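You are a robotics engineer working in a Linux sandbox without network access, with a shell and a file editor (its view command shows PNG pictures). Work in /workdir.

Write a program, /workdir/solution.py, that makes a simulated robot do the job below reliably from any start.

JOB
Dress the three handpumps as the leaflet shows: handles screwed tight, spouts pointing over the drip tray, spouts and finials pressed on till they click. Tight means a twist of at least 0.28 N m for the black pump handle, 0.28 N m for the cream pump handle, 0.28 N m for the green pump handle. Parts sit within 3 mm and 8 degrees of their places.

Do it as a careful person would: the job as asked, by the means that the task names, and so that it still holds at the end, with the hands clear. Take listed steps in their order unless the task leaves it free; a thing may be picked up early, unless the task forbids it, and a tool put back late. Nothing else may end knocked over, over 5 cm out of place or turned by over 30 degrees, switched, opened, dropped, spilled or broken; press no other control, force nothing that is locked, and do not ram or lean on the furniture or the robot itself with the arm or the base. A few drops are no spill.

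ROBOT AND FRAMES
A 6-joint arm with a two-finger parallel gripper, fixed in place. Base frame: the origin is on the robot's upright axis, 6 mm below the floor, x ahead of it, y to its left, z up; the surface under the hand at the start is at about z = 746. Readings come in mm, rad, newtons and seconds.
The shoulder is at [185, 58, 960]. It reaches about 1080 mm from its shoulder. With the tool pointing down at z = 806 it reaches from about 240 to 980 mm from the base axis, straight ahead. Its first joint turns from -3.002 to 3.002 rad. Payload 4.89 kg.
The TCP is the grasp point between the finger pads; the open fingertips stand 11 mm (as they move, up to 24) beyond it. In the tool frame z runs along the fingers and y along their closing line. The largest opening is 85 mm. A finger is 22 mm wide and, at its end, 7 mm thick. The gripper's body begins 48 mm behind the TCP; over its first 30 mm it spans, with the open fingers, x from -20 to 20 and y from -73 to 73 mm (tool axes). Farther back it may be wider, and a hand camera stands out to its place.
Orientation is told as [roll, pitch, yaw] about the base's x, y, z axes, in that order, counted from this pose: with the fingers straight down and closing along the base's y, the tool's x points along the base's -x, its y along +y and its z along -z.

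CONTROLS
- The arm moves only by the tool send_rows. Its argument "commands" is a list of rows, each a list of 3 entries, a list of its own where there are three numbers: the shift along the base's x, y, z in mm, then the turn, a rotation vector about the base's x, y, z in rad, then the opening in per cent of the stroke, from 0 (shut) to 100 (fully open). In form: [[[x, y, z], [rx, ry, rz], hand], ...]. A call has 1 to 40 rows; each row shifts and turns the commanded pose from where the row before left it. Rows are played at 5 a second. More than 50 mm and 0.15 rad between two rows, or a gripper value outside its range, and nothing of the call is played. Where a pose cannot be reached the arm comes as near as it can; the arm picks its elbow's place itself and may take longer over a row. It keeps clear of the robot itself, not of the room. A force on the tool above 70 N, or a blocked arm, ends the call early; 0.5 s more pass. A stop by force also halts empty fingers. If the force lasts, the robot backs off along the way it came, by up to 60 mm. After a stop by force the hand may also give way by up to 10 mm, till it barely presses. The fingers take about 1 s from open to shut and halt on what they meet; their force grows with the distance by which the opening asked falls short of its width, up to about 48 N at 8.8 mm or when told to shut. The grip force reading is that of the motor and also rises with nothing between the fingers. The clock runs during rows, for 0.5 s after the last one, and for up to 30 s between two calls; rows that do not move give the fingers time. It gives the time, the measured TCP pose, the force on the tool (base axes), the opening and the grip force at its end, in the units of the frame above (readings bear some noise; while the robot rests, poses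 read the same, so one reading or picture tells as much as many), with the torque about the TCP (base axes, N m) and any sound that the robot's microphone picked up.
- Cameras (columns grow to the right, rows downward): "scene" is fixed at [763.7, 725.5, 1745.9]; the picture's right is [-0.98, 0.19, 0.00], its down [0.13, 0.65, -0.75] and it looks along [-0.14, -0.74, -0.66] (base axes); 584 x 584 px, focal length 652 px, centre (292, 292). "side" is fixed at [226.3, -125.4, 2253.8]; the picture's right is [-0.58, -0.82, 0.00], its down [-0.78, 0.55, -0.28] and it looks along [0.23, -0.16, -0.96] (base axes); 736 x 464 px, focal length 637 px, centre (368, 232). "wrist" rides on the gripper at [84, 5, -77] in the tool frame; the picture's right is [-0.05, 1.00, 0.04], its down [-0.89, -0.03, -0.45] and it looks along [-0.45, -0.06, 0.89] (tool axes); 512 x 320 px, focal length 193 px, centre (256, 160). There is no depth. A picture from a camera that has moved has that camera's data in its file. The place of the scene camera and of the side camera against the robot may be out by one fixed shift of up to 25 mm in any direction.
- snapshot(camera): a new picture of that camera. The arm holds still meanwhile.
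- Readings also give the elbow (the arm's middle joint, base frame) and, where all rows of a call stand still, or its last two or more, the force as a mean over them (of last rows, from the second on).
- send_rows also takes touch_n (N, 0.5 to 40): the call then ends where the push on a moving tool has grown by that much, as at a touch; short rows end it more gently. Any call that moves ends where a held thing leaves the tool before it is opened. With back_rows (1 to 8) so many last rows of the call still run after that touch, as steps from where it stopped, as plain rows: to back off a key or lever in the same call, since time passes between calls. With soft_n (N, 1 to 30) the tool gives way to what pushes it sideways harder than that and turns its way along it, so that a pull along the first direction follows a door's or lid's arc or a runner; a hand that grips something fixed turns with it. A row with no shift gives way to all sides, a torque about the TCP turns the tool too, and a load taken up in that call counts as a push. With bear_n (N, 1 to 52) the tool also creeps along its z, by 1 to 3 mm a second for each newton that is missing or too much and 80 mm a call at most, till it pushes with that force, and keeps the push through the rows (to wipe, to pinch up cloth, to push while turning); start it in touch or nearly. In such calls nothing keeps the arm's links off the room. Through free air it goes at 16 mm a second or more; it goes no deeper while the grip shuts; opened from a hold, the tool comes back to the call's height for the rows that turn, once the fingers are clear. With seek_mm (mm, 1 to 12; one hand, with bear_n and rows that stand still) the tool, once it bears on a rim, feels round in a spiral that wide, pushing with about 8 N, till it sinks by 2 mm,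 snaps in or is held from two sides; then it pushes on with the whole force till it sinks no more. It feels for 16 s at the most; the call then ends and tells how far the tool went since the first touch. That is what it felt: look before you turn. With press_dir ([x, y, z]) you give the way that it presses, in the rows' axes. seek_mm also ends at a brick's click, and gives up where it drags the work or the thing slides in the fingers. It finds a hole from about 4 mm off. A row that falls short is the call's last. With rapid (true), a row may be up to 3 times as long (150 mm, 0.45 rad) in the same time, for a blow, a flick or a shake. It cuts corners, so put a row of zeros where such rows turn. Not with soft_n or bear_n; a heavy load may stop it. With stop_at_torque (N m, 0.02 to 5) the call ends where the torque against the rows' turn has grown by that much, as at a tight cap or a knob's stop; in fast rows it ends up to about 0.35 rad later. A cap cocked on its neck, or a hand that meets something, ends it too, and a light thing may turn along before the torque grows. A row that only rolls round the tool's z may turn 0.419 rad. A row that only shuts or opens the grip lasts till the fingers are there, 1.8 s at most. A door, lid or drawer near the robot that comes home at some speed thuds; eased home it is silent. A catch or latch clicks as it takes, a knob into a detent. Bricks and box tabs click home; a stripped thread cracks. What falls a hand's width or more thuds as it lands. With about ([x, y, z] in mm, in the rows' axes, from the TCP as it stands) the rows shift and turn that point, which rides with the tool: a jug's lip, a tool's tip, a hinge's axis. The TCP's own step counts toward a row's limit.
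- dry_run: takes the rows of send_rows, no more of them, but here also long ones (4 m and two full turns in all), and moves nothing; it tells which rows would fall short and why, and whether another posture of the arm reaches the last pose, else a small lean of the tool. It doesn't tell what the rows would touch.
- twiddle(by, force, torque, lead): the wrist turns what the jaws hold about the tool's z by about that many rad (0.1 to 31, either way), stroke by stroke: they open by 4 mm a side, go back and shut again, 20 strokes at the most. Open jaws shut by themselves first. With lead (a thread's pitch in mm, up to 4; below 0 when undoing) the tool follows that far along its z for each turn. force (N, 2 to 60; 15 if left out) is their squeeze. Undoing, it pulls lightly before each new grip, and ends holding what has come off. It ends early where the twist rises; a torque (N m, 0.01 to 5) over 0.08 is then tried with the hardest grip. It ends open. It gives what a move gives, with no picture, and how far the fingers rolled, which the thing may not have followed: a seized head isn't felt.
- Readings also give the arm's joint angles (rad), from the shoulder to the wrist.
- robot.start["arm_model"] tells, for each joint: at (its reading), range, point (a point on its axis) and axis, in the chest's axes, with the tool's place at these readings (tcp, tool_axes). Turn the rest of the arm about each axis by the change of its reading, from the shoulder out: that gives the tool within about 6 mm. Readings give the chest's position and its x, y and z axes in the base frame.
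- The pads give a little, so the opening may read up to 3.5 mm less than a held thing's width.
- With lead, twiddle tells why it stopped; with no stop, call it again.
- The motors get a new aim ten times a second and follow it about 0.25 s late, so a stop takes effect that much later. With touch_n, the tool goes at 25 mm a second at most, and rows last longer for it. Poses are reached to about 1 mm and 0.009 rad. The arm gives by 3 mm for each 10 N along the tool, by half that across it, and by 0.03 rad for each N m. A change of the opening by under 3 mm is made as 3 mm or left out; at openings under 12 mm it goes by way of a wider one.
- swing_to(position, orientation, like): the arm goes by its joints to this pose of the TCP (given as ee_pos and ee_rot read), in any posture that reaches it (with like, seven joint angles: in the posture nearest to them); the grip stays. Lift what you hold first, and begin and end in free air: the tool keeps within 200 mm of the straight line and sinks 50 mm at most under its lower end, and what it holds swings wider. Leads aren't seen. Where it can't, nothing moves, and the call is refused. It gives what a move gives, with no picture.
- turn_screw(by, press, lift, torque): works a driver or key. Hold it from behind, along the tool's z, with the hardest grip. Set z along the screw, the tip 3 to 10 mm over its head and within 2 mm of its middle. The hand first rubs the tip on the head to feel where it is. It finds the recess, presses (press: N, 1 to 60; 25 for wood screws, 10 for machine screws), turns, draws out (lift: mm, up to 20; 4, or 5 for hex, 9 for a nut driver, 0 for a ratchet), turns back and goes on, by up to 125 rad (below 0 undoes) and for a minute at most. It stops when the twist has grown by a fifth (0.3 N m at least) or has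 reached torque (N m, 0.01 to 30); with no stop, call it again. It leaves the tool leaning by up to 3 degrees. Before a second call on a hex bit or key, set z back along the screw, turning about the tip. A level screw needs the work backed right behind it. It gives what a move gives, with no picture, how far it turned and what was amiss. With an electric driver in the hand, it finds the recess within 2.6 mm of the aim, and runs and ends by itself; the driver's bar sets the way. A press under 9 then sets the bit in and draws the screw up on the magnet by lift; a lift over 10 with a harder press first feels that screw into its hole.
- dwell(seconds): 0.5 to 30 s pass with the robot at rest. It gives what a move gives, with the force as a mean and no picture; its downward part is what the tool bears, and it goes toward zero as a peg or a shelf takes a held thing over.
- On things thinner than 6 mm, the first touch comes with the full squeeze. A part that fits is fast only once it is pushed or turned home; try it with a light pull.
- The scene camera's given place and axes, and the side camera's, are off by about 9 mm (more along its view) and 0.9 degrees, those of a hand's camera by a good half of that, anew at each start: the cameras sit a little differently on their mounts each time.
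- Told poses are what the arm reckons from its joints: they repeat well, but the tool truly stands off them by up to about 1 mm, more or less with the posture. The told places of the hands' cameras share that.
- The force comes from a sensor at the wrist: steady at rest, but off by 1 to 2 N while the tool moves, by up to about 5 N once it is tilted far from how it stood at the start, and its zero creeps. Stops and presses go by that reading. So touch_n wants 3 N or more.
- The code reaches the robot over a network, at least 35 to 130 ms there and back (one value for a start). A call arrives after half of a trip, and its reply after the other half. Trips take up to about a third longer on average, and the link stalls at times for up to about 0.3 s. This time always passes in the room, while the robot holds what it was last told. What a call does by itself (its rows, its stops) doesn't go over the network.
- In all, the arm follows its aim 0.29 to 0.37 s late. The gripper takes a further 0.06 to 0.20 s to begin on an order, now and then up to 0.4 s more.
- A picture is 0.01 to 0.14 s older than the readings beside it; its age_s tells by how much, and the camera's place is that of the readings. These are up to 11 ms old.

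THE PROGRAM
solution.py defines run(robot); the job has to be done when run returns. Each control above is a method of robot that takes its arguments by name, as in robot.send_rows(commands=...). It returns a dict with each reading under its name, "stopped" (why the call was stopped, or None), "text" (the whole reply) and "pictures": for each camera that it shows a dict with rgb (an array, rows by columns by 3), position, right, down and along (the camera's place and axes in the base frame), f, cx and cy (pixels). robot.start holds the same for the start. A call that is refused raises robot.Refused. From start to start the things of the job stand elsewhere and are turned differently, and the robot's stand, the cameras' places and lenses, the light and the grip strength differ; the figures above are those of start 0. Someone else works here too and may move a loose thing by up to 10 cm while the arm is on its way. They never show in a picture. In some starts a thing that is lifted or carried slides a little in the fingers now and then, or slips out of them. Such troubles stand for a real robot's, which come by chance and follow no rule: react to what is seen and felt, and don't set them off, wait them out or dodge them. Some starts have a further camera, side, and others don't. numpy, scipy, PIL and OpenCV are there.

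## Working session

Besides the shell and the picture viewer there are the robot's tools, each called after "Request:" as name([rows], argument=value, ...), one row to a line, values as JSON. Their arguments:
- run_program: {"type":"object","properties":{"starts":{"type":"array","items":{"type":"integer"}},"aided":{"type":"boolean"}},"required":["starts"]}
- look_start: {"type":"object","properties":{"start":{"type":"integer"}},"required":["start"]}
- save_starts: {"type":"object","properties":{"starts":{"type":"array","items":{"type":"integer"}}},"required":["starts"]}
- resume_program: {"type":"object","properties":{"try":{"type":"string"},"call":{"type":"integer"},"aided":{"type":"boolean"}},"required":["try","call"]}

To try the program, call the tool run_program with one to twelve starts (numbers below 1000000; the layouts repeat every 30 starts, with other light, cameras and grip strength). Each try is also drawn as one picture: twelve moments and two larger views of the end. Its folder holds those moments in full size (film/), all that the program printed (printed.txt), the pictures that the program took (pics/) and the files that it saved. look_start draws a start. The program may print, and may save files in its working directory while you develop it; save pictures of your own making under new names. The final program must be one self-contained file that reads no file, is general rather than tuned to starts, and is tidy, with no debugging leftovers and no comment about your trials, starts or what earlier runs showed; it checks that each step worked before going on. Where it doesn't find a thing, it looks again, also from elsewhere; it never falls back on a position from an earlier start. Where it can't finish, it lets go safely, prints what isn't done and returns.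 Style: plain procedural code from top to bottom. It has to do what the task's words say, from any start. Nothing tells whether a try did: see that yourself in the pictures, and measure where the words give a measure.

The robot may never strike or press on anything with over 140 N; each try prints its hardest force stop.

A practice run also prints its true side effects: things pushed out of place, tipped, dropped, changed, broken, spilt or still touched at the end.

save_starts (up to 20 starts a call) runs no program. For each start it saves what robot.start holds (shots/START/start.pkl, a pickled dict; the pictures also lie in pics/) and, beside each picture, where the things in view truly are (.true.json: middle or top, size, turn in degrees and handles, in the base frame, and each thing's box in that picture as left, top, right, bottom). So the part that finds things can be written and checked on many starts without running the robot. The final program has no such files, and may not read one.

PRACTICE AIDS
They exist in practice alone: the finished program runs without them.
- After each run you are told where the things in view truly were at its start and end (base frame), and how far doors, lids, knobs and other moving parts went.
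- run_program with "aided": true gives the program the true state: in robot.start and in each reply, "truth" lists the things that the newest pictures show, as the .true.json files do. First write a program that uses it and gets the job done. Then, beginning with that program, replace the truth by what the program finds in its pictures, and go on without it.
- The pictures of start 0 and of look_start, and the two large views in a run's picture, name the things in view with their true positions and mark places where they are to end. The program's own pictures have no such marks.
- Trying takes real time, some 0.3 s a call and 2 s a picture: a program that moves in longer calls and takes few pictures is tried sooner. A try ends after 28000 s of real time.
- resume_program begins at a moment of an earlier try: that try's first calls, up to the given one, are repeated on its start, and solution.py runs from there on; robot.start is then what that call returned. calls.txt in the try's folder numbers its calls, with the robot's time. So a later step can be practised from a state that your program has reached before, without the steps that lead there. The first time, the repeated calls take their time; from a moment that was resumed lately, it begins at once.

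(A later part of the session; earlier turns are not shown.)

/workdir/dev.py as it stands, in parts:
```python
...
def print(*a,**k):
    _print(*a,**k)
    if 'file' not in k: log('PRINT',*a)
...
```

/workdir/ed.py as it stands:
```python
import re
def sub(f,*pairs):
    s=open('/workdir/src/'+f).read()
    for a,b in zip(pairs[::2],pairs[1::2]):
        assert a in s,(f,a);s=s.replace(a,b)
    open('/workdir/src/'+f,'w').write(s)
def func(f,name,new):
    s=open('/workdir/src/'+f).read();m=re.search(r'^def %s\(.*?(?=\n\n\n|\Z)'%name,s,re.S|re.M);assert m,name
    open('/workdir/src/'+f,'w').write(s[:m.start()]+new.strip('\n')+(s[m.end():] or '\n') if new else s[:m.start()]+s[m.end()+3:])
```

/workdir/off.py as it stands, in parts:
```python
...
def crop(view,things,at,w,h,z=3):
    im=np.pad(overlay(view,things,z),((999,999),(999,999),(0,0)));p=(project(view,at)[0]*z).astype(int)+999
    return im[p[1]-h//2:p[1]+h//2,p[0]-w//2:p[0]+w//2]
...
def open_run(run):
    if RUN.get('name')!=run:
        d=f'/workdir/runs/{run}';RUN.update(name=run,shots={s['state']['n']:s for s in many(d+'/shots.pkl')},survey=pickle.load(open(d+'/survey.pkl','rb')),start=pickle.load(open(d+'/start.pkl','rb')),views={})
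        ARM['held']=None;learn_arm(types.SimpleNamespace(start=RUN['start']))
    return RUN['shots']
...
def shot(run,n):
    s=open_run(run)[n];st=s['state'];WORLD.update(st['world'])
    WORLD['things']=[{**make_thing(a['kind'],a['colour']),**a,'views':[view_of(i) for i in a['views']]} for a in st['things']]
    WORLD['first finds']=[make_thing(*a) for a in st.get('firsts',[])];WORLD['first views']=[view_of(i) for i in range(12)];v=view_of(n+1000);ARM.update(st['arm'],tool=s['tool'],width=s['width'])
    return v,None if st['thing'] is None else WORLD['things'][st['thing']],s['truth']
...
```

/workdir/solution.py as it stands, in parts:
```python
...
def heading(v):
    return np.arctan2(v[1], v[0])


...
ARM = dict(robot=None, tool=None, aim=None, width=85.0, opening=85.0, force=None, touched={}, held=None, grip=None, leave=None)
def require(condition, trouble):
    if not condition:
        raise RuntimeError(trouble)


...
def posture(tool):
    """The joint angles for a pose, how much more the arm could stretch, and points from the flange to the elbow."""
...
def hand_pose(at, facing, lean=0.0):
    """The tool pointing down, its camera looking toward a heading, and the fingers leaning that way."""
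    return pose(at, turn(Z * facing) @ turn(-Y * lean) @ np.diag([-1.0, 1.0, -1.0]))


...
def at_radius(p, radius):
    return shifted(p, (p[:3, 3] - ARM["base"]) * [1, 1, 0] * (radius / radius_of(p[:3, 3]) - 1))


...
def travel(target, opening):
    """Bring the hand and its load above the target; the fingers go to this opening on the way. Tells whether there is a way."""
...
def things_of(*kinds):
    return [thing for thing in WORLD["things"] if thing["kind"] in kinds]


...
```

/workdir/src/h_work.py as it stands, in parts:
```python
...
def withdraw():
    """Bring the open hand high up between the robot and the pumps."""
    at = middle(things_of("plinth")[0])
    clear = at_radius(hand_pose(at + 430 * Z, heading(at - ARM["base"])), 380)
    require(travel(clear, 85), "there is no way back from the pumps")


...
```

Request:
save_starts(starts=[500030,500031,500032,500033,500034,500035,500036,500037,500038,500039,500040,500041,500042,500043,500044,500045,500069,500099,500129,500159])

```text
shots/500030: start.pkl, pics/000_scene.true.json, pics/000_wrist.true.json, pics/000_side.true.json
shots/500031: start.pkl, pics/000_scene.true.json, pics/000_wrist.true.json, pics/000_side.true.json
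shots/500032: start.pkl, pics/000_scene.true.json, pics/000_wrist.true.json, pics/000_side.true.json
shots/500033: start.pkl, pics/000_scene.true.json, pics/000_wrist.true.json, pics/000_side.true.json
shots/500034: start.pkl, pics/000_scene.true.json, pics/000_wrist.true.json, pics/000_side.true.json
shots/500035: start.pkl, pics/000_scene.true.json, pics/000_wrist.true.json, pics/000_side.true.json
shots/500036: start.pkl, pics/000_scene.true.json, pics/000_wrist.true.json, pics/000_side.true.json
shots/500037: start.pkl, pics/000_scene.true.json, pics/000_wrist.true.json, pics/000_side.true.json
shots/500038: start.pkl, pics/000_scene.true.json, pics/000_wrist.true.json, pics/000_side.true.json
shots/500039: start.pkl, pics/000_scene.true.json, pics/000_wrist.true.json, pics/000_side.true.json
shots/500040: start.pkl, pics/000_scene.true.json, pics/000_wrist.true.json, pics/000_side.true.json
shots/500041: start.pkl, pics/000_scene.true.json, pics/000_wrist.true.json, pics/000_side.true.json
shots/500042: start.pkl, pics/000_scene.true.json, pics/000_wrist.true.json, pics/000_side.true.json
shots/500043: start.pkl, pics/000_scene.true.json, pics/000_wrist.true.json, pics/000_side.true.json
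shots/500044: start.pkl, pics/000_scene.true.json, pics/000_wrist.true.json, pics/000_side.true.json
shots/500045: start.pkl, pics/000_scene.true.json, pics/000_wrist.true.json, pics/000_side.true.json
shots/500069: start.pkl, pics/000_scene.true.json, pics/000_wrist.true.json, pics/000_side.true.json
shots/500099: start.pkl, pics/000_scene.true.json, pics/000_wrist.true.json, pics/000_side.true.json
shots/500129: start.pkl, pics/000_scene.true.json, pics/000_wrist.true.json, pics/000_side.true.json
shots/500159: start.pkl, pics/000_scene.true.json, pics/000_wrist.true.json, pics/000_side.true.json
```

```bash
cd /workdir && export OMP_NUM_THREADS=1 OPENBLAS_NUM_THREADS=1 && python3 t64.py 500000 999999 2>&1 | tail -42
```

```text
500010 q [0. 0.] err 0.00 True [7, 5] r 409-999  collar pan -1.62 -0.14 seen 2 z 1083
500011 q [-1.33 -1.33] err 0.00 True [7, 5] r 472-962  collar pan -1.71 -0.38 seen 2 z 1102
500012 q [-1.88 -1.88] err 0.00 True [7, 5] r 485-978  handle pan -1.70 -0.36 seen 2 z 1102
500013 q [-0.81 -0.81] err 0.00 True [7, 5] r 410-976 mp clip pan -1.88 -0.59 seen 1 z 1050
500014 q [-0.65 -0.65] err 0.00 True [7, 5] r 400-982  finial pan -1.68 -0.19 seen 3 z 1091
500015 q [-0.85 -0.85] err 0.00 True [7, 5] r 441-890 mp clip pan -1.68 -0.20 seen 2 z 1085
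500016 q [-1.74 -1.74] err 0.00 True [7, 5] r 526-995  handle pan -1.77 -0.34 seen 3 z 1040
500017 q [-1.51 -1.5 ] err 0.00 True [7, 5] r 433-955 ferrule pan -1.72 -0.13 seen 2 z 1091
500018 q [-0.21 -0.21] err 0.00 True [7, 5] r 407-917 mp clip pan -1.35 -0.02 seen 2 z 1090
500019 q [-0.51 -0.51] err 0.00 True [7, 5] r 480-1026  finial pan -1.47 -0.07 seen 2 z 1083
500020 q [-1.01 -1.01] err 0.00 True [7, 5] r 477-928 ferrule pan -1.56 0.05 seen 2 z 1056
500021 q [-1.8  -1.81] err 0.00 True [7, 5] r 476-971  finial pan -1.65 -0.30 seen 2 z 1080
500022 q [-0.26 -0.26] err 0.00 True [7, 5] r 377-869  finial pan -1.54 0.01 seen 3 z 1136
500023 q [-0.45 -0.44] err 0.00 True [7, 5] r 414-1021 mp clip pan -1.84 -0.52 seen 1 z 1116
500024 q [-1.57 -1.58] err 0.00 True [7, 5] r 450-915  handle pan -1.62 -0.09 seen 2 z 1098
500025 q [-1.79 -1.78] err 0.00 True [7, 5] r 400-951 mp clip pan -1.81 -0.29 seen 2 z 1062
500026 q [-1.41 -1.4 ] err 0.00 True [7, 5] r 407-951  collar pan -1.76 -0.14 seen 3 z 1074
500027 q [-0.31 -0.31] err 0.00 True [7, 5] r 445-976 mp clip pan -1.82 -0.31 seen 2 z 1041
500028 q [-0.52 -0.52] err 0.00 True [7, 5] r 430-920  finial pan -1.68 -0.26 seen 3 z 1035
500029 q [-0.93 -0.93] err 0.00 True [7, 5] r 425-925 ferrule pan -1.69 -0.44 seen 3 z 1154
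500030 q [-0.4  -0.39] err 0.00 True [7, 5] r 399-968 mp clip pan -1.08 0.42 seen 2 z 1095
500031 q [-0.48 -0.48] err 0.00 True [7, 5] r 399-915  handle pan -1.56 -0.03 seen 3 z 1059
500032 q [-0.91 -0.91] err 0.00 True [7, 5] r 521-993  handle pan -1.51 -0.19 seen 1 z 1114
500033 q [-0.46 -0.46] err 0.00 True [7, 5] r 324-1152 mp clip pan -1.33 -0.31 seen 1 z 1086
500034 q [-1.05 -1.05] err 0.00 True [7, 5] r 387-854 mp clip pan -1.05 0.53 seen 3 z 1155
500035 q [-0.63 -0.63] err 0.00 True [7, 5] r 464-950 mp clip pan -1.60 -0.22 seen 2 z 1043
500036 q [-1.32 -1.32] err 0.00 True [7, 5] r 449-943 mp clip pan -1.77 -0.19 seen 2 z 1077
500037 q [-0.72 -0.72] err 0.00 True [7, 5] r 533-979 ferrule pan -1.64 -0.35 seen 2 z 1117
500038 q [0.03 0.03] err 0.00 True [7, 5] r 406-913  handle pan -1.55 -0.05 seen 3 z 1061
500039 q [0.89 0.89] err 0.00 True [7, 5] r 457-945 ferrule pan -0.03 1.24 seen 2 z 1089
500040 q [-1.5 -1.5] err 0.00 True [7, 5] r 409-999  collar pan -1.62 -0.13 seen 3 z 1120
500041 q [-0.38 -0.38] err 0.00 True [7, 5] r 472-962  collar pan -1.71 -0.38 seen 1 z 1112
500042 q [-0.43 -0.43] err 0.00 True [7, 5] r 485-978  handle pan -1.68 -0.36 seen 2 z 1118
500043 q [-1.07 -1.07] err 0.00 True [7, 5] r 410-976 mp clip pan -1.88 -0.57 seen 2 z 1100
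500044 q [-0.07 -0.07] err 0.00 True [7, 5] r 400-982  finial pan -1.69 -0.19 seen 3 z 1107
500045 q [-1.71 -1.71] err 0.00 True [7, 5] r 441-890 mp clip pan -1.68 -0.20 seen 2 z 1093
500069 q [0.97 0.97] err 0.00 True [7, 5] r 457-945 ferrule pan -0.03 1.24 seen 2 z 1064
500099 q [0.31 0.31] err 0.00 True [7, 5] r 457-945 ferrule pan -0.03 1.24 seen 3 z 1065
500129 q [-1.2 -1.2] err 0.00 True [7, 5] r 425-1031 mp clip pan -1.16 -0.08 seen 2 z 1136
500159 q [1.46 1.46] err 0.00 True [7, 5] r 457-945 ferrule pan -0.03 1.24 seen 2 z 1099
```

```bash
cd /workdir && export OMP_NUM_THREADS=1 OPENBLAS_NUM_THREADS=1 && cat > /tmp/e.py <<'E'
from ed import *
func('h_work.py','withdraw','''def withdraw():
    """Bring the open hand high up between the robot and the pumps."""
    at = things_of("plinth")[0]["pose"][:3, 3] + 430 * Z
    require(travel(at_radius(hand_pose(at, heading(at - ARM["base"])), 420), 85), "there is no way back from the pumps")
''')
E
PYTHONPATH=. python3 /tmp/e.py; grep -n -B3 -A8 "^def withdraw" src/h_work.py; cat > t65.py <<'E'
from off import *
import off
def fake_play(poses,**k): off.ARM.update(tool=poses[-1],aim=poses[-1])
off.play=fake_play
for d in sorted(glob.glob('runs/048*'))+['runs/047_start119']:
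    run=d.split('/')[1];S=open_run(run);shot(run,list(S)[-1]);withdraw();print(run,ARM['tool'][:3,3],posture(ARM['tool'])[0])
E
python3 t65.py && mkdir -p bak/16 && cp src/*.py bak/16/ && cat src/[a-w]_*.py > solution.py && python3 -c "import solution"
```

```text
417-            del seat["part"]
418-
419-
420:def withdraw():
421-    """Bring the open hand high up between the robot and the pumps."""
422-    at = things_of("plinth")[0]["pose"][:3, 3] + 430 * Z
423-    require(travel(at_radius(hand_pose(at, heading(at - ARM["base"])), 420), 85), "there is no way back from the pumps")
424-
425-
426-def run(robot):
427-    learn_arm(robot)
428-    seats = []
048_start121 [ 338.97 -313.97 1179.11] [-1.17 -0.22  1.67  1.45  1.57 -0.32]
048_start122 [ 342.88 -310.45 1162.31] [-1.16 -0.22  1.71  1.49  1.57 -0.32]
048_start123 [ 238.4  -380.28 1180.06] [-1.46 -0.22  1.67  1.45  1.57 -0.32]
048_start124 [ 392.01 -257.01 1178.03] [-0.98 -0.22  1.67  1.46  1.57 -0.32]
048_start125 [ 365.97 -287.41 1171.09] [-1.08 -0.22  1.69  1.47  1.57 -0.32]
048_start126 [ 336.26 -316.17 1161.07] [-1.18 -0.22  1.72  1.5   1.57 -0.32]
048_start127 [ 386.27 -264.82 1177.94] [-1.01 -0.22  1.67  1.46  1.57 -0.32]
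048_start128 [ 424.01 -209.82 1161.7 ] [-0.85 -0.22  1.72  1.5   1.57 -0.32]
047_start119 [ 303.23  342.3  1179.49] [ 0.63 -0.22  1.67  1.45  1.57 -0.32]
```

Request:
run_program(starts=[133,137,138,139,140,141,142,143])

```text
start 133: the program ran to its end; ended at 2044 s after 844 calls; force stops 0; side effects: none; picture: runs/054_start133/film.png
truly, at the start (base frame, mm): drip tray middle [156.0, -648.0, 743.0], turned -56.0 degrees; drip grid middle [280.0, -488.0, 747.0], turned -118.0 degrees; pillar collar middle [520.0, -356.0, 739.0], turned 153.0 degrees; red pump clip middle [243.0, -1005.0, 770.0], turned 37.0 degrees; handle ferrule middle [894.0, -361.0, 746.0], turned 60.0 degrees; pillar collar middle [633.0, -622.0, 739.0], turned 44.0 degrees; blue pump clip middle [331.0, -907.0, 770.0], turned -75.0 degrees; handle ferrule middle [611.0, -379.0, 746.0], turned 12.0 degrees; pillar collar middle [618.0, -492.0, 739.0], turned 150.0 degrees; yellow pump clip middle [90.0, -734.0, 770.0], turned 124.0 degrees; handle ferrule middle [799.0, -267.0, 746.0], turned 63.0 degrees; black pump handle middle [680.0, -585.0, 754.0], turned 86.0 degrees; brass finial middle [333.0, -312.0, 746.0], turned 123.0 degrees; swan neck spout middle [-22.0, -812.0, 835.0], turned -145.0 degrees; cream pump handle middle [637.0, -458.0, 761.0], turned -24.0 degrees; brass finial middle [515.0, -188.0, 746.0], turned -53.0 degrees
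truly, at the end (base frame, mm): drip tray middle [477.0, -666.0, 749.0], turned -140.0 degrees; drip grid middle [477.0, -665.0, 757.0], turned -140.0 degrees; pillar collar middle [484.0, -495.0, 771.0], turned 118.0 degrees; red pump clip middle [475.0, -485.0, 848.0], turned -140.0 degrees; handle ferrule middle [396.0, -568.0, 841.0], turned -109.0 degrees; pillar collar middle [308.0, -642.0, 771.0], turned -96.0 degrees; blue pump clip middle [387.0, -559.0, 848.0], turned -140.0 degrees; handle ferrule middle [307.0, -642.0, 841.0], turned -73.0 degrees; pillar collar middle [396.0, -569.0, 771.0], turned -65.0 degrees; yellow pump clip middle [299.0, -632.0, 848.0], turned -140.0 degrees; handle ferrule middle [483.0, -494.0, 841.0], turned 18.0 degrees; black pump handle middle [483.0, -494.0, 941.0], turned -14.0 degrees; brass finial middle [308.0, -642.0, 1032.0], turned -92.0 degrees; swan neck spout middle [540.0, -562.0, 852.0], turned -140.0 degrees; cream pump handle middle [395.0, -568.0, 941.0], turned 6.0 degrees; brass finial middle [395.0, -568.0, 1032.0], turned 89.0 degrees
Trouble: the green handle is not where it was.
The three pumps are dressed.

start 137: the program ran to its end; ended at 1706 s after 747 calls; force stops 0; side effects: none; picture: runs/054_start137/film.png
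truly, at the start (base frame, mm): drip tray middle [265.0, -418.0, 749.0], turned -139.0 degrees; drip grid middle [246.0, -667.0, 753.0], turned -38.0 degrees; pillar collar middle [692.0, -476.0, 746.0], turned -45.0 degrees; red pump clip middle [52.0, -583.0, 775.0], turned -165.0 degrees; handle ferrule middle [903.0, -266.0, 752.0], turned 100.0 degrees; pillar collar middle [770.0, -87.0, 746.0], turned -30.0 degrees; blue pump clip middle [155.0, -972.0, 775.0], turned -103.0 degrees; handle ferrule middle [566.0, -360.0, 752.0], turned 16.0 degrees; pillar collar middle [751.0, -387.0, 746.0], turned 27.0 degrees; yellow pump clip middle [172.0, -726.0, 775.0], turned -132.0 degrees; handle ferrule middle [838.0, -396.0, 752.0], turned -27.0 degrees; black pump handle middle [666.0, -133.0, 768.0], turned -10.0 degrees; brass finial middle [537.0, -69.0, 753.0], turned 157.0 degrees; swan neck spout middle [66.0, -765.0, 837.0], turned -138.0 degrees; cream pump handle middle [610.0, -424.0, 762.0], turned 138.0 degrees; brass finial middle [442.0, -229.0, 753.0], turned -123.0 degrees
truly, at the end (base frame, mm): drip tray middle [506.0, -583.0, 755.0], turned -130.0 degrees; drip grid middle [506.0, -582.0, 763.0], turned -130.0 degrees; pillar collar middle [343.0, -588.0, 776.0], turned 110.0 degrees; red pump clip middle [475.0, -413.0, 850.0], turned -130.0 degrees; handle ferrule middle [343.0, -589.0, 843.0], turned 164.0 degrees; pillar collar middle [484.0, -420.0, 776.0], turned -11.0 degrees; blue pump clip middle [404.0, -497.0, 850.0], turned -130.0 degrees; handle ferrule middle [413.0, -504.0, 843.0], turned 126.0 degrees; pillar collar middle [414.0, -504.0, 776.0], turned -178.0 degrees; yellow pump clip middle [334.0, -581.0, 850.0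], turned -130.0 degrees; handle ferrule middle [485.0, -420.0, 843.0], turned -52.0 degrees; black pump handle middle [484.0, -421.0, 939.0], turned -76.0 degrees; brass finial middle [484.0, -421.0, 1026.0], turned -48.0 degrees; swan neck spout middle [549.0, -475.0, 854.0], turned -130.0 degrees; cream pump handle middle [414.0, -505.0, 939.0], turned -163.0 degrees; brass finial middle [414.0, -505.0, 1026.0], turned 107.0 degrees
Trouble: the cream handle slipped out of the fingers.
Trouble: the tray slipped out of the fingers.
The three pumps are dressed.

start 138: the program ran to its end; ended at 1613 s after 677 calls; force stops 0; side effects: none; picture: runs/054_start138/film.png
truly, at the start (base frame, mm): drip tray middle [432.0, -368.0, 746.0], turned 38.0 degrees; drip grid middle [372.0, -296.0, 749.0], turned -133.0 degrees; pillar collar middle [622.0, -122.0, 743.0], turned -59.0 degrees; red pump clip middle [318.0, -521.0, 770.0], turned -115.0 degrees; handle ferrule middle [689.0, -130.0, 748.0], turned -85.0 degrees; pillar collar middle [788.0, -435.0, 743.0], turned -6.0 degrees; blue pump clip middle [427.0, -670.0, 770.0], turned -60.0 degrees; handle ferrule middle [770.0, -193.0, 748.0], turned -16.0 degrees; pillar collar middle [782.0, -348.0, 743.0], turned -11.0 degrees; yellow pump clip middle [359.0, -845.0, 770.0], turned -100.0 degrees; handle ferrule middle [664.0, -30.0, 748.0], turned 171.0 degrees; black pump handle middle [693.0, -190.0, 751.0], turned -146.0 degrees; brass finial middle [975.0, -103.0, 749.0], turned 6.0 degrees; swan neck spout middle [133.0, -584.0, 828.0], turned -116.0 degrees; cream pump handle middle [556.0, -72.0, 751.0], turned -18.0 degrees; brass finial middle [896.0, -255.0, 749.0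], turned 121.0 degrees
truly, at the end (base frame, mm): drip tray middle [653.0, -475.0, 751.0], turned 44.0 degrees; drip grid middle [652.0, -476.0, 759.0], turned -136.0 degrees; pillar collar middle [648.0, -323.0, 771.0], turned -105.0 degrees; red pump clip middle [641.0, -315.0, 839.0], turned -137.0 degrees; handle ferrule middle [501.0, -465.0, 833.0], turned -176.0 degrees; pillar collar middle [501.0, -464.0, 771.0], turned 68.0 degrees; blue pump clip middle [567.0, -386.0, 839.0], turned -137.0 degrees; handle ferrule middle [575.0, -394.0, 833.0], turned -18.0 degrees; pillar collar middle [575.0, -393.0, 771.0], turned 34.0 degrees; yellow pump clip middle [493.0, -456.0, 839.0], turned -136.0 degrees; handle ferrule middle [649.0, -323.0, 833.0], turned 170.0 degrees; black pump handle middle [649.0, -323.0, 923.0], turned 166.0 degrees; brass finial middle [575.0, -393.0, 1004.0], turned 155.0 degrees; swan neck spout middle [703.0, -380.0, 843.0], turned -137.0 degrees; cream pump handle middle [575.0, -393.0, 923.0], turned -50.0 degrees; brass finial middle [501.0, -464.0, 1004.0], turned -91.0 degrees
The three pumps are dressed.

start 139: the program ran to its end; ended at 2043 s after 851 calls; force stops 0; side effects: none; picture: runs/054_start139/film.png
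truly, at the start (base frame, mm): drip tray middle [461.0, -328.0, 757.0], turned -144.0 degrees; drip grid middle [350.0, -592.0, 761.0], turned -43.0 degrees; pillar collar middle [456.0, -156.0, 754.0], turned -58.0 degrees; red pump clip middle [466.0, -812.0, 784.0], turned 62.0 degrees; handle ferrule middle [917.0, -350.0, 760.0], turned -108.0 degrees; pillar collar middle [603.0, -163.0, 754.0], turned -177.0 degrees; blue pump clip middle [214.0, -624.0, 784.0], turned -65.0 degrees; handle ferrule middle [674.0, -305.0, 760.0], turned -81.0 degrees; pillar collar middle [698.0, -525.0, 754.0], turned -23.0 degrees; yellow pump clip middle [147.0, -565.0, 784.0], turned 147.0 degrees; handle ferrule middle [511.0, -107.0, 760.0], turned -70.0 degrees; black pump handle middle [725.0, -356.0, 769.0], turned -169.0 degrees; brass finial middle [931.0, -297.0, 761.0], turned -130.0 degrees; swan neck spout middle [110.0, -709.0, 850.0], turned -134.0 degrees; cream pump handle middle [769.0, -402.0, 763.0], turned 11.0 degrees; brass finial middle [732.0, -171.0, 761.0], turned -10.0 degrees
truly, at the end (base frame, mm): drip tray middle [605.0, -516.0, 763.0], turned 47.0 degrees; drip grid middle [605.0, -515.0, 772.0], turned -133.0 degrees; pillar collar middle [591.0, -343.0, 785.0], turned -71.0 degrees; red pump clip middle [581.0, -334.0, 864.0], turned -133.0 degrees; handle ferrule middle [433.0, -514.0, 856.0], turned 100.0 degrees; pillar collar middle [511.0, -429.0, 785.0], turned -143.0 degrees; blue pump clip middle [502.0, -420.0, 864.0], turned -133.0 degrees; handle ferrule middle [590.0, -343.0, 856.0], turned -155.0 degrees; pillar collar middle [432.0, -514.0, 785.0], turned -4.0 degrees; yellow pump clip middle [423.0, -505.0, 864.0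], turned -133.0 degrees; handle ferrule middle [512.0, -429.0, 856.0], turned 37.0 degrees; black pump handle middle [590.0, -343.0, 958.0], turned 23.0 degrees; brass finial middle [433.0, -513.0, 1050.0], turned 19.0 degrees; swan neck spout middle [656.0, -404.0, 868.0], turned -133.0 degrees; cream pump handle middle [511.0, -428.0, 958.0], turned -167.0 degrees; brass finial middle [511.0, -428.0, 1050.0], turned 130.0 degrees
Trouble: the black handle is not where it was put.
Trouble: the tray is not where it was.
Trouble: the collar slipped out of the fingers.
Trouble: the hand met something on its way down to the collar.
Trouble: the collar slipped out of the fingers.
The three pumps are dressed.

start 140: the program ran to its end; ended at 1581 s after 675 calls; force stops 0; side effects: none; picture: runs/054_start140/film.png
truly, at the start (base frame, mm): drip tray middle [525.0, -165.0, 742.0], turned -62.0 degrees; drip grid middle [655.0, -416.0, 746.0], turned -13.0 degrees; pillar collar middle [677.0, 173.0, 739.0], turned 38.0 degrees; red pump clip middle [532.0, -505.0, 769.0], turned -41.0 degrees; handle ferrule middle [542.0, 152.0, 745.0], turned 170.0 degrees; pillar collar middle [457.0, 40.0, 739.0], turned -108.0 degrees; blue pump clip middle [902.0, -479.0, 769.0], turned -38.0 degrees; handle ferrule middle [707.0, 26.0, 745.0], turned 121.0 degrees; pillar collar middle [888.0, 305.0, 739.0], turned -57.0 degrees; yellow pump clip middle [665.0, -712.0, 769.0], turned 9.0 degrees; handle ferrule middle [975.0, 147.0, 745.0], turned -63.0 degrees; black pump handle middle [859.0, 60.0, 748.0], turned 32.0 degrees; brass finial middle [578.0, 67.0, 746.0], turned 57.0 degrees; swan neck spout middle [530.0, -602.0, 833.0],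 turned -88.0 degrees; cream pump handle middle [506.0, 335.0, 748.0], turned -1.0 degrees; brass finial middle [868.0, 120.0, 746.0], turned -63.0 degrees
truly, at the end (base frame, mm): drip tray middle [800.0, -168.0, 748.0], turned -90.0 degrees; drip grid middle [800.0, -168.0, 757.0], turned -90.0 degrees; pillar collar middle [676.0, -167.0, 770.0], turned -53.0 degrees; red pump clip middle [663.0, -55.0, 846.0], turned -90.0 degrees; handle ferrule middle [675.0, -55.0, 839.0], turned 22.0 degrees; pillar collar middle [676.0, -54.0, 770.0], turned -123.0 degrees; blue pump clip middle [663.0, -168.0, 846.0], turned -91.0 degrees; handle ferrule middle [676.0, -280.0, 839.0], turned -134.0 degrees; pillar collar middle [676.0, -280.0, 770.0], turned -132.0 degrees; yellow pump clip middle [663.0, -280.0, 846.0], turned -90.0 degrees; handle ferrule middle [676.0, -168.0, 839.0], turned 143.0 degrees; black pump handle middle [676.0, -55.0, 937.0], turned 126.0 degrees; brass finial middle [675.0, -167.0, 1027.0], turned -109.0 degrees; swan neck spout middle [763.0, -55.0, 850.0], turned -91.0 degrees; cream pump handle middle [675.0, -167.0, 937.0], turned -2.0 degrees; brass finial middle [675.0, -280.0, 1027.0], turned 129.0 degrees
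The three pumps are dressed.

start 141: the program ran to its end; ended at 1704 s after 732 calls; force stops 0; side effects: none; picture: runs/054_start141/film.png
truly, at the start (base frame, mm): drip tray middle [375.0, -245.0, 746.0], turned 57.0 degrees; drip grid middle [417.0, -522.0, 750.0], turned -39.0 degrees; pillar collar middle [583.0, -159.0, 743.0], turned -148.0 degrees; red pump clip middle [419.0, -622.0, 773.0], turned 22.0 degrees; handle ferrule middle [818.0, -334.0, 749.0], turned 76.0 degrees; pillar collar middle [541.0, -64.0, 743.0], turned 32.0 degrees; blue pump clip middle [219.0, -401.0, 773.0], turned -33.0 degrees; handle ferrule middle [612.0, 86.0, 749.0], turned -10.0 degrees; pillar collar middle [814.0, -187.0, 743.0], turned 75.0 degrees; yellow pump clip middle [287.0, -768.0, 773.0], turned -92.0 degrees; handle ferrule middle [588.0, -7.0, 749.0], turned -80.0 degrees; black pump handle middle [946.0, -38.0, 760.0], turned -66.0 degrees; brass finial middle [635.0, -98.0, 750.0], turned -12.0 degrees; swan neck spout middle [198.0, -593.0, 839.0], turned -126.0 degrees; cream pump handle middle [875.0, 37.0, 759.0], turned 133.0 degrees; brass finial middle [802.0, 115.0, 750.0], turned -100.0 degrees
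truly, at the end (base frame, mm): drip tray middle [651.0, -406.0, 752.0], turned -131.0 degrees; drip grid middle [651.0, -406.0, 761.0], turned -131.0 degrees; pillar collar middle [476.0, -409.0, 774.0], turned -175.0 degrees; red pump clip middle [620.0, -225.0, 853.0], turned -131.0 degrees; handle ferrule middle [477.0, -409.0, 845.0], turned -3.0 degrees; pillar collar middle [630.0, -234.0, 774.0], turned 36.0 degrees; blue pump clip middle [544.0, -313.0, 853.0], turned -131.0 degrees; handle ferrule middle [553.0, -321.0, 845.0], turned 162.0 degrees; pillar collar middle [553.0, -321.0, 774.0], turned 124.0 degrees; yellow pump clip middle [468.0, -400.0, 853.0], turned -131.0 degrees; handle ferrule middle [631.0, -234.0, 845.0], turned -76.0 degrees; black pump handle middle [630.0, -234.0, 947.0], turned -101.0 degrees; brass finial middle [554.0, -321.0, 1040.0], turned 132.0 degrees; swan neck spout middle [698.0, -293.0, 857.0], turned -131.0 degrees; cream pump handle middle [554.0, -321.0, 947.0], turned 137.0 degrees; brass finial middle [477.0, -409.0, 1040.0], turned 56.0 degrees
Trouble: the red clip is not where it was.
The three pumps are dressed.

start 142: the program ran to its end; ended at 1864 s after 788 calls; force stops 0; side effects: none; picture: runs/054_start142/film.png
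truly, at the start (base frame, mm): drip tray middle [331.0, -446.0, 744.0], turned -133.0 degrees; drip grid middle [463.0, -626.0, 748.0], turned -47.0 degrees; pillar collar middle [980.0, -36.0, 741.0], turned 29.0 degrees; red pump clip middle [414.0, -926.0, 771.0], turned -43.0 degrees; handle ferrule middle [874.0, -399.0, 747.0], turned -147.0 degrees; pillar collar middle [819.0, -267.0, 741.0], turned -133.0 degrees; blue pump clip middle [252.0, -809.0, 771.0], turned 31.0 degrees; handle ferrule middle [883.0, -348.0, 747.0], turned 179.0 degrees; pillar collar middle [653.0, -166.0, 741.0], turned 178.0 degrees; yellow pump clip middle [414.0, -698.0, 771.0], turned 138.0 degrees; handle ferrule middle [848.0, -500.0, 747.0], turned -57.0 degrees; black pump handle middle [726.0, -57.0, 750.0], turned -115.0 degrees; brass finial middle [958.0, -312.0, 748.0], turned 126.0 degrees; swan neck spout middle [232.0, -658.0, 837.0], turned -126.0 degrees; cream pump handle middle [969.0, -403.0, 750.0], turned -62.0 degrees; brass finial middle [793.0, -39.0, 748.0], turned 81.0 degrees
truly, at the end (base frame, mm): drip tray middle [718.0, -519.0, 750.0], turned -135.0 degrees; drip grid middle [718.0, -518.0, 759.0], turned -135.0 degrees; pillar collar middle [627.0, -427.0, 773.0], turned -76.0 degrees; red pump clip middle [701.0, -336.0, 851.0], turned -136.0 degrees; handle ferrule middle [545.0, -509.0, 843.0], turned -72.0 degrees; pillar collar middle [545.0, -510.0, 773.0], turned -104.0 degrees; blue pump clip middle [618.0, -418.0, 851.0], turned -135.0 degrees; handle ferrule middle [628.0, -426.0, 843.0], turned -30.0 degrees; pillar collar middle [709.0, -345.0, 773.0], turned -167.0 degrees; yellow pump clip middle [535.0, -500.0, 851.0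], turned -135.0 degrees; handle ferrule middle [710.0, -345.0, 843.0], turned 168.0 degrees; black pump handle middle [710.0, -345.0, 946.0], turned -102.0 degrees; brass finial middle [544.0, -509.0, 1038.0], turned -85.0 degrees; swan neck spout middle [773.0, -409.0, 855.0], turned -135.0 degrees; cream pump handle middle [627.0, -427.0, 945.0], turned -119.0 degrees; brass finial middle [627.0, -427.0, 1038.0], turned -129.0 degrees
The three pumps are dressed.

start 143: the program ran to its end; ended at 1828 s after 808 calls; force stops 0; side effects: none; picture: runs/054_start143/film.png
truly, at the start (base frame, mm): drip tray middle [474.0, -448.0, 753.0], turned -18.0 degrees; drip grid middle [473.0, -200.0, 757.0], turned 87.0 degrees; pillar collar middle [553.0, -4.0, 751.0], turned -174.0 degrees; red pump clip middle [438.0, -728.0, 778.0], turned -131.0 degrees; handle ferrule middle [639.0, 18.0, 756.0], turned 145.0 degrees; pillar collar middle [384.0, -5.0, 751.0], turned 62.0 degrees; blue pump clip middle [712.0, -756.0, 778.0], turned 21.0 degrees; handle ferrule middle [378.0, 107.0, 756.0], turned -102.0 degrees; pillar collar middle [857.0, 88.0, 751.0], turned 163.0 degrees; yellow pump clip middle [809.0, -416.0, 778.0], turned 86.0 degrees; handle ferrule middle [478.0, 74.0, 756.0], turned 115.0 degrees; black pump handle middle [442.0, 0.0, 759.0], turned 131.0 degrees; brass finial middle [617.0, 96.0, 757.0], turned 171.0 degrees; swan neck spout middle [423.0, -606.0, 836.0], turned -81.0 degrees; cream pump handle middle [386.0, 225.0, 758.0], turned 133.0 degrees; brass finial middle [790.0, -159.0, 757.0], turned 131.0 degrees
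truly, at the end (base frame, mm): drip tray middle [720.0, -218.0, 759.0], turned -92.0 degrees; drip grid middle [719.0, -218.0, 766.0], turned 88.0 degrees; pillar collar middle [610.0, -111.0, 779.0], turned -161.0 degrees; red pump clip middle [599.0, -111.0, 848.0], turned -92.0 degrees; handle ferrule middle [610.0, -111.0, 841.0], turned 53.0 degrees; pillar collar middle [606.0, -214.0, 779.0], turned -107.0 degrees; blue pump clip middle [595.0, -214.0, 848.0], turned -92.0 degrees; handle ferrule middle [606.0, -214.0, 841.0], turned -150.0 degrees; pillar collar middle [603.0, -318.0, 779.0], turned 176.0 degrees; yellow pump clip middle [591.0, -317.0, 848.0], turned -92.0 degrees; handle ferrule middle [603.0, -317.0, 841.0], turned 173.0 degrees; black pump handle middle [610.0, -112.0, 932.0], turned -57.0 degrees; brass finial middle [610.0, -112.0, 1013.0], turned 3.0 degrees; swan neck spout middle [689.0, -114.0, 852.0], turned -91.0 degrees; cream pump handle middle [606.0, -214.0, 932.0], turned -23.0 degrees; brass finial middle [603.0, -317.0, 1013.0], turned -33.0 degrees
Trouble: the tray slipped out of the fingers.
Trouble: the red clip is not where it was.
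Trouble: the finial slipped out of the fingers.
The three pumps are dressed.
```

```bash
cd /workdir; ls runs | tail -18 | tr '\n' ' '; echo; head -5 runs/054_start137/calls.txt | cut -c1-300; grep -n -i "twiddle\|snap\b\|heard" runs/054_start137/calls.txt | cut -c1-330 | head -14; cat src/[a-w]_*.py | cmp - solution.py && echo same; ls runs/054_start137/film
```

```text
048_start127 048_start128 049_start129 049_start130 049_start131 049_start132 049_start133 049_start134 049_start135 049_start136 054_start133 054_start137 054_start138 054_start139 054_start140 054_start141 054_start142 054_start143 
1 6.1 s send_rows
2 6.2 s snapshot
3 9.7 s send_rows
4 9.8 s snapshot
5 13.3 s send_rows
535:535 1220.7 s twiddle
597:597 1376.0 s twiddle
657:657 1539.7 s twiddle
same
00_0s.png
01_41s.png
02_140s.png
03_198s.png
04_290s.png
05_404s.png
06_568s.png
07_783s.png
08_1084s.png
09_1267s.png
10_1479s.png
11_1706s.png
```

```bash
cd /workdir && cat > ends.py <<'E'
import sys,glob
from PIL import Image,ImageDraw
ds=[d for p in sys.argv[1:] for d in sorted(glob.glob('runs/'+p)) if glob.glob(d+'/calls.txt')];W,H=400,400
im=Image.new('RGB',(W*4,H*((len(ds)+3)//4)))
for i,d in enumerate(ds):
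    f=sorted(glob.glob(d+'/pics/*wrist.png'),key=lambda f:int(f.split('/')[-1].split('_')[0]))[-2]
    a=Image.open(f).convert('RGB').crop((136,0,376,240)).resize((W,H),Image.LANCZOS);ImageDraw.Draw(a).text((4,4),d[5:]+' tw%d'%open(d+'/calls.txt').read().count('twiddle'),fill='magenta');im.paste(a,(i%4*W,i//4*H))
im.save('v/a.png')
E
python3 ends.py '054*' && echo ok
```

```text
ok
```

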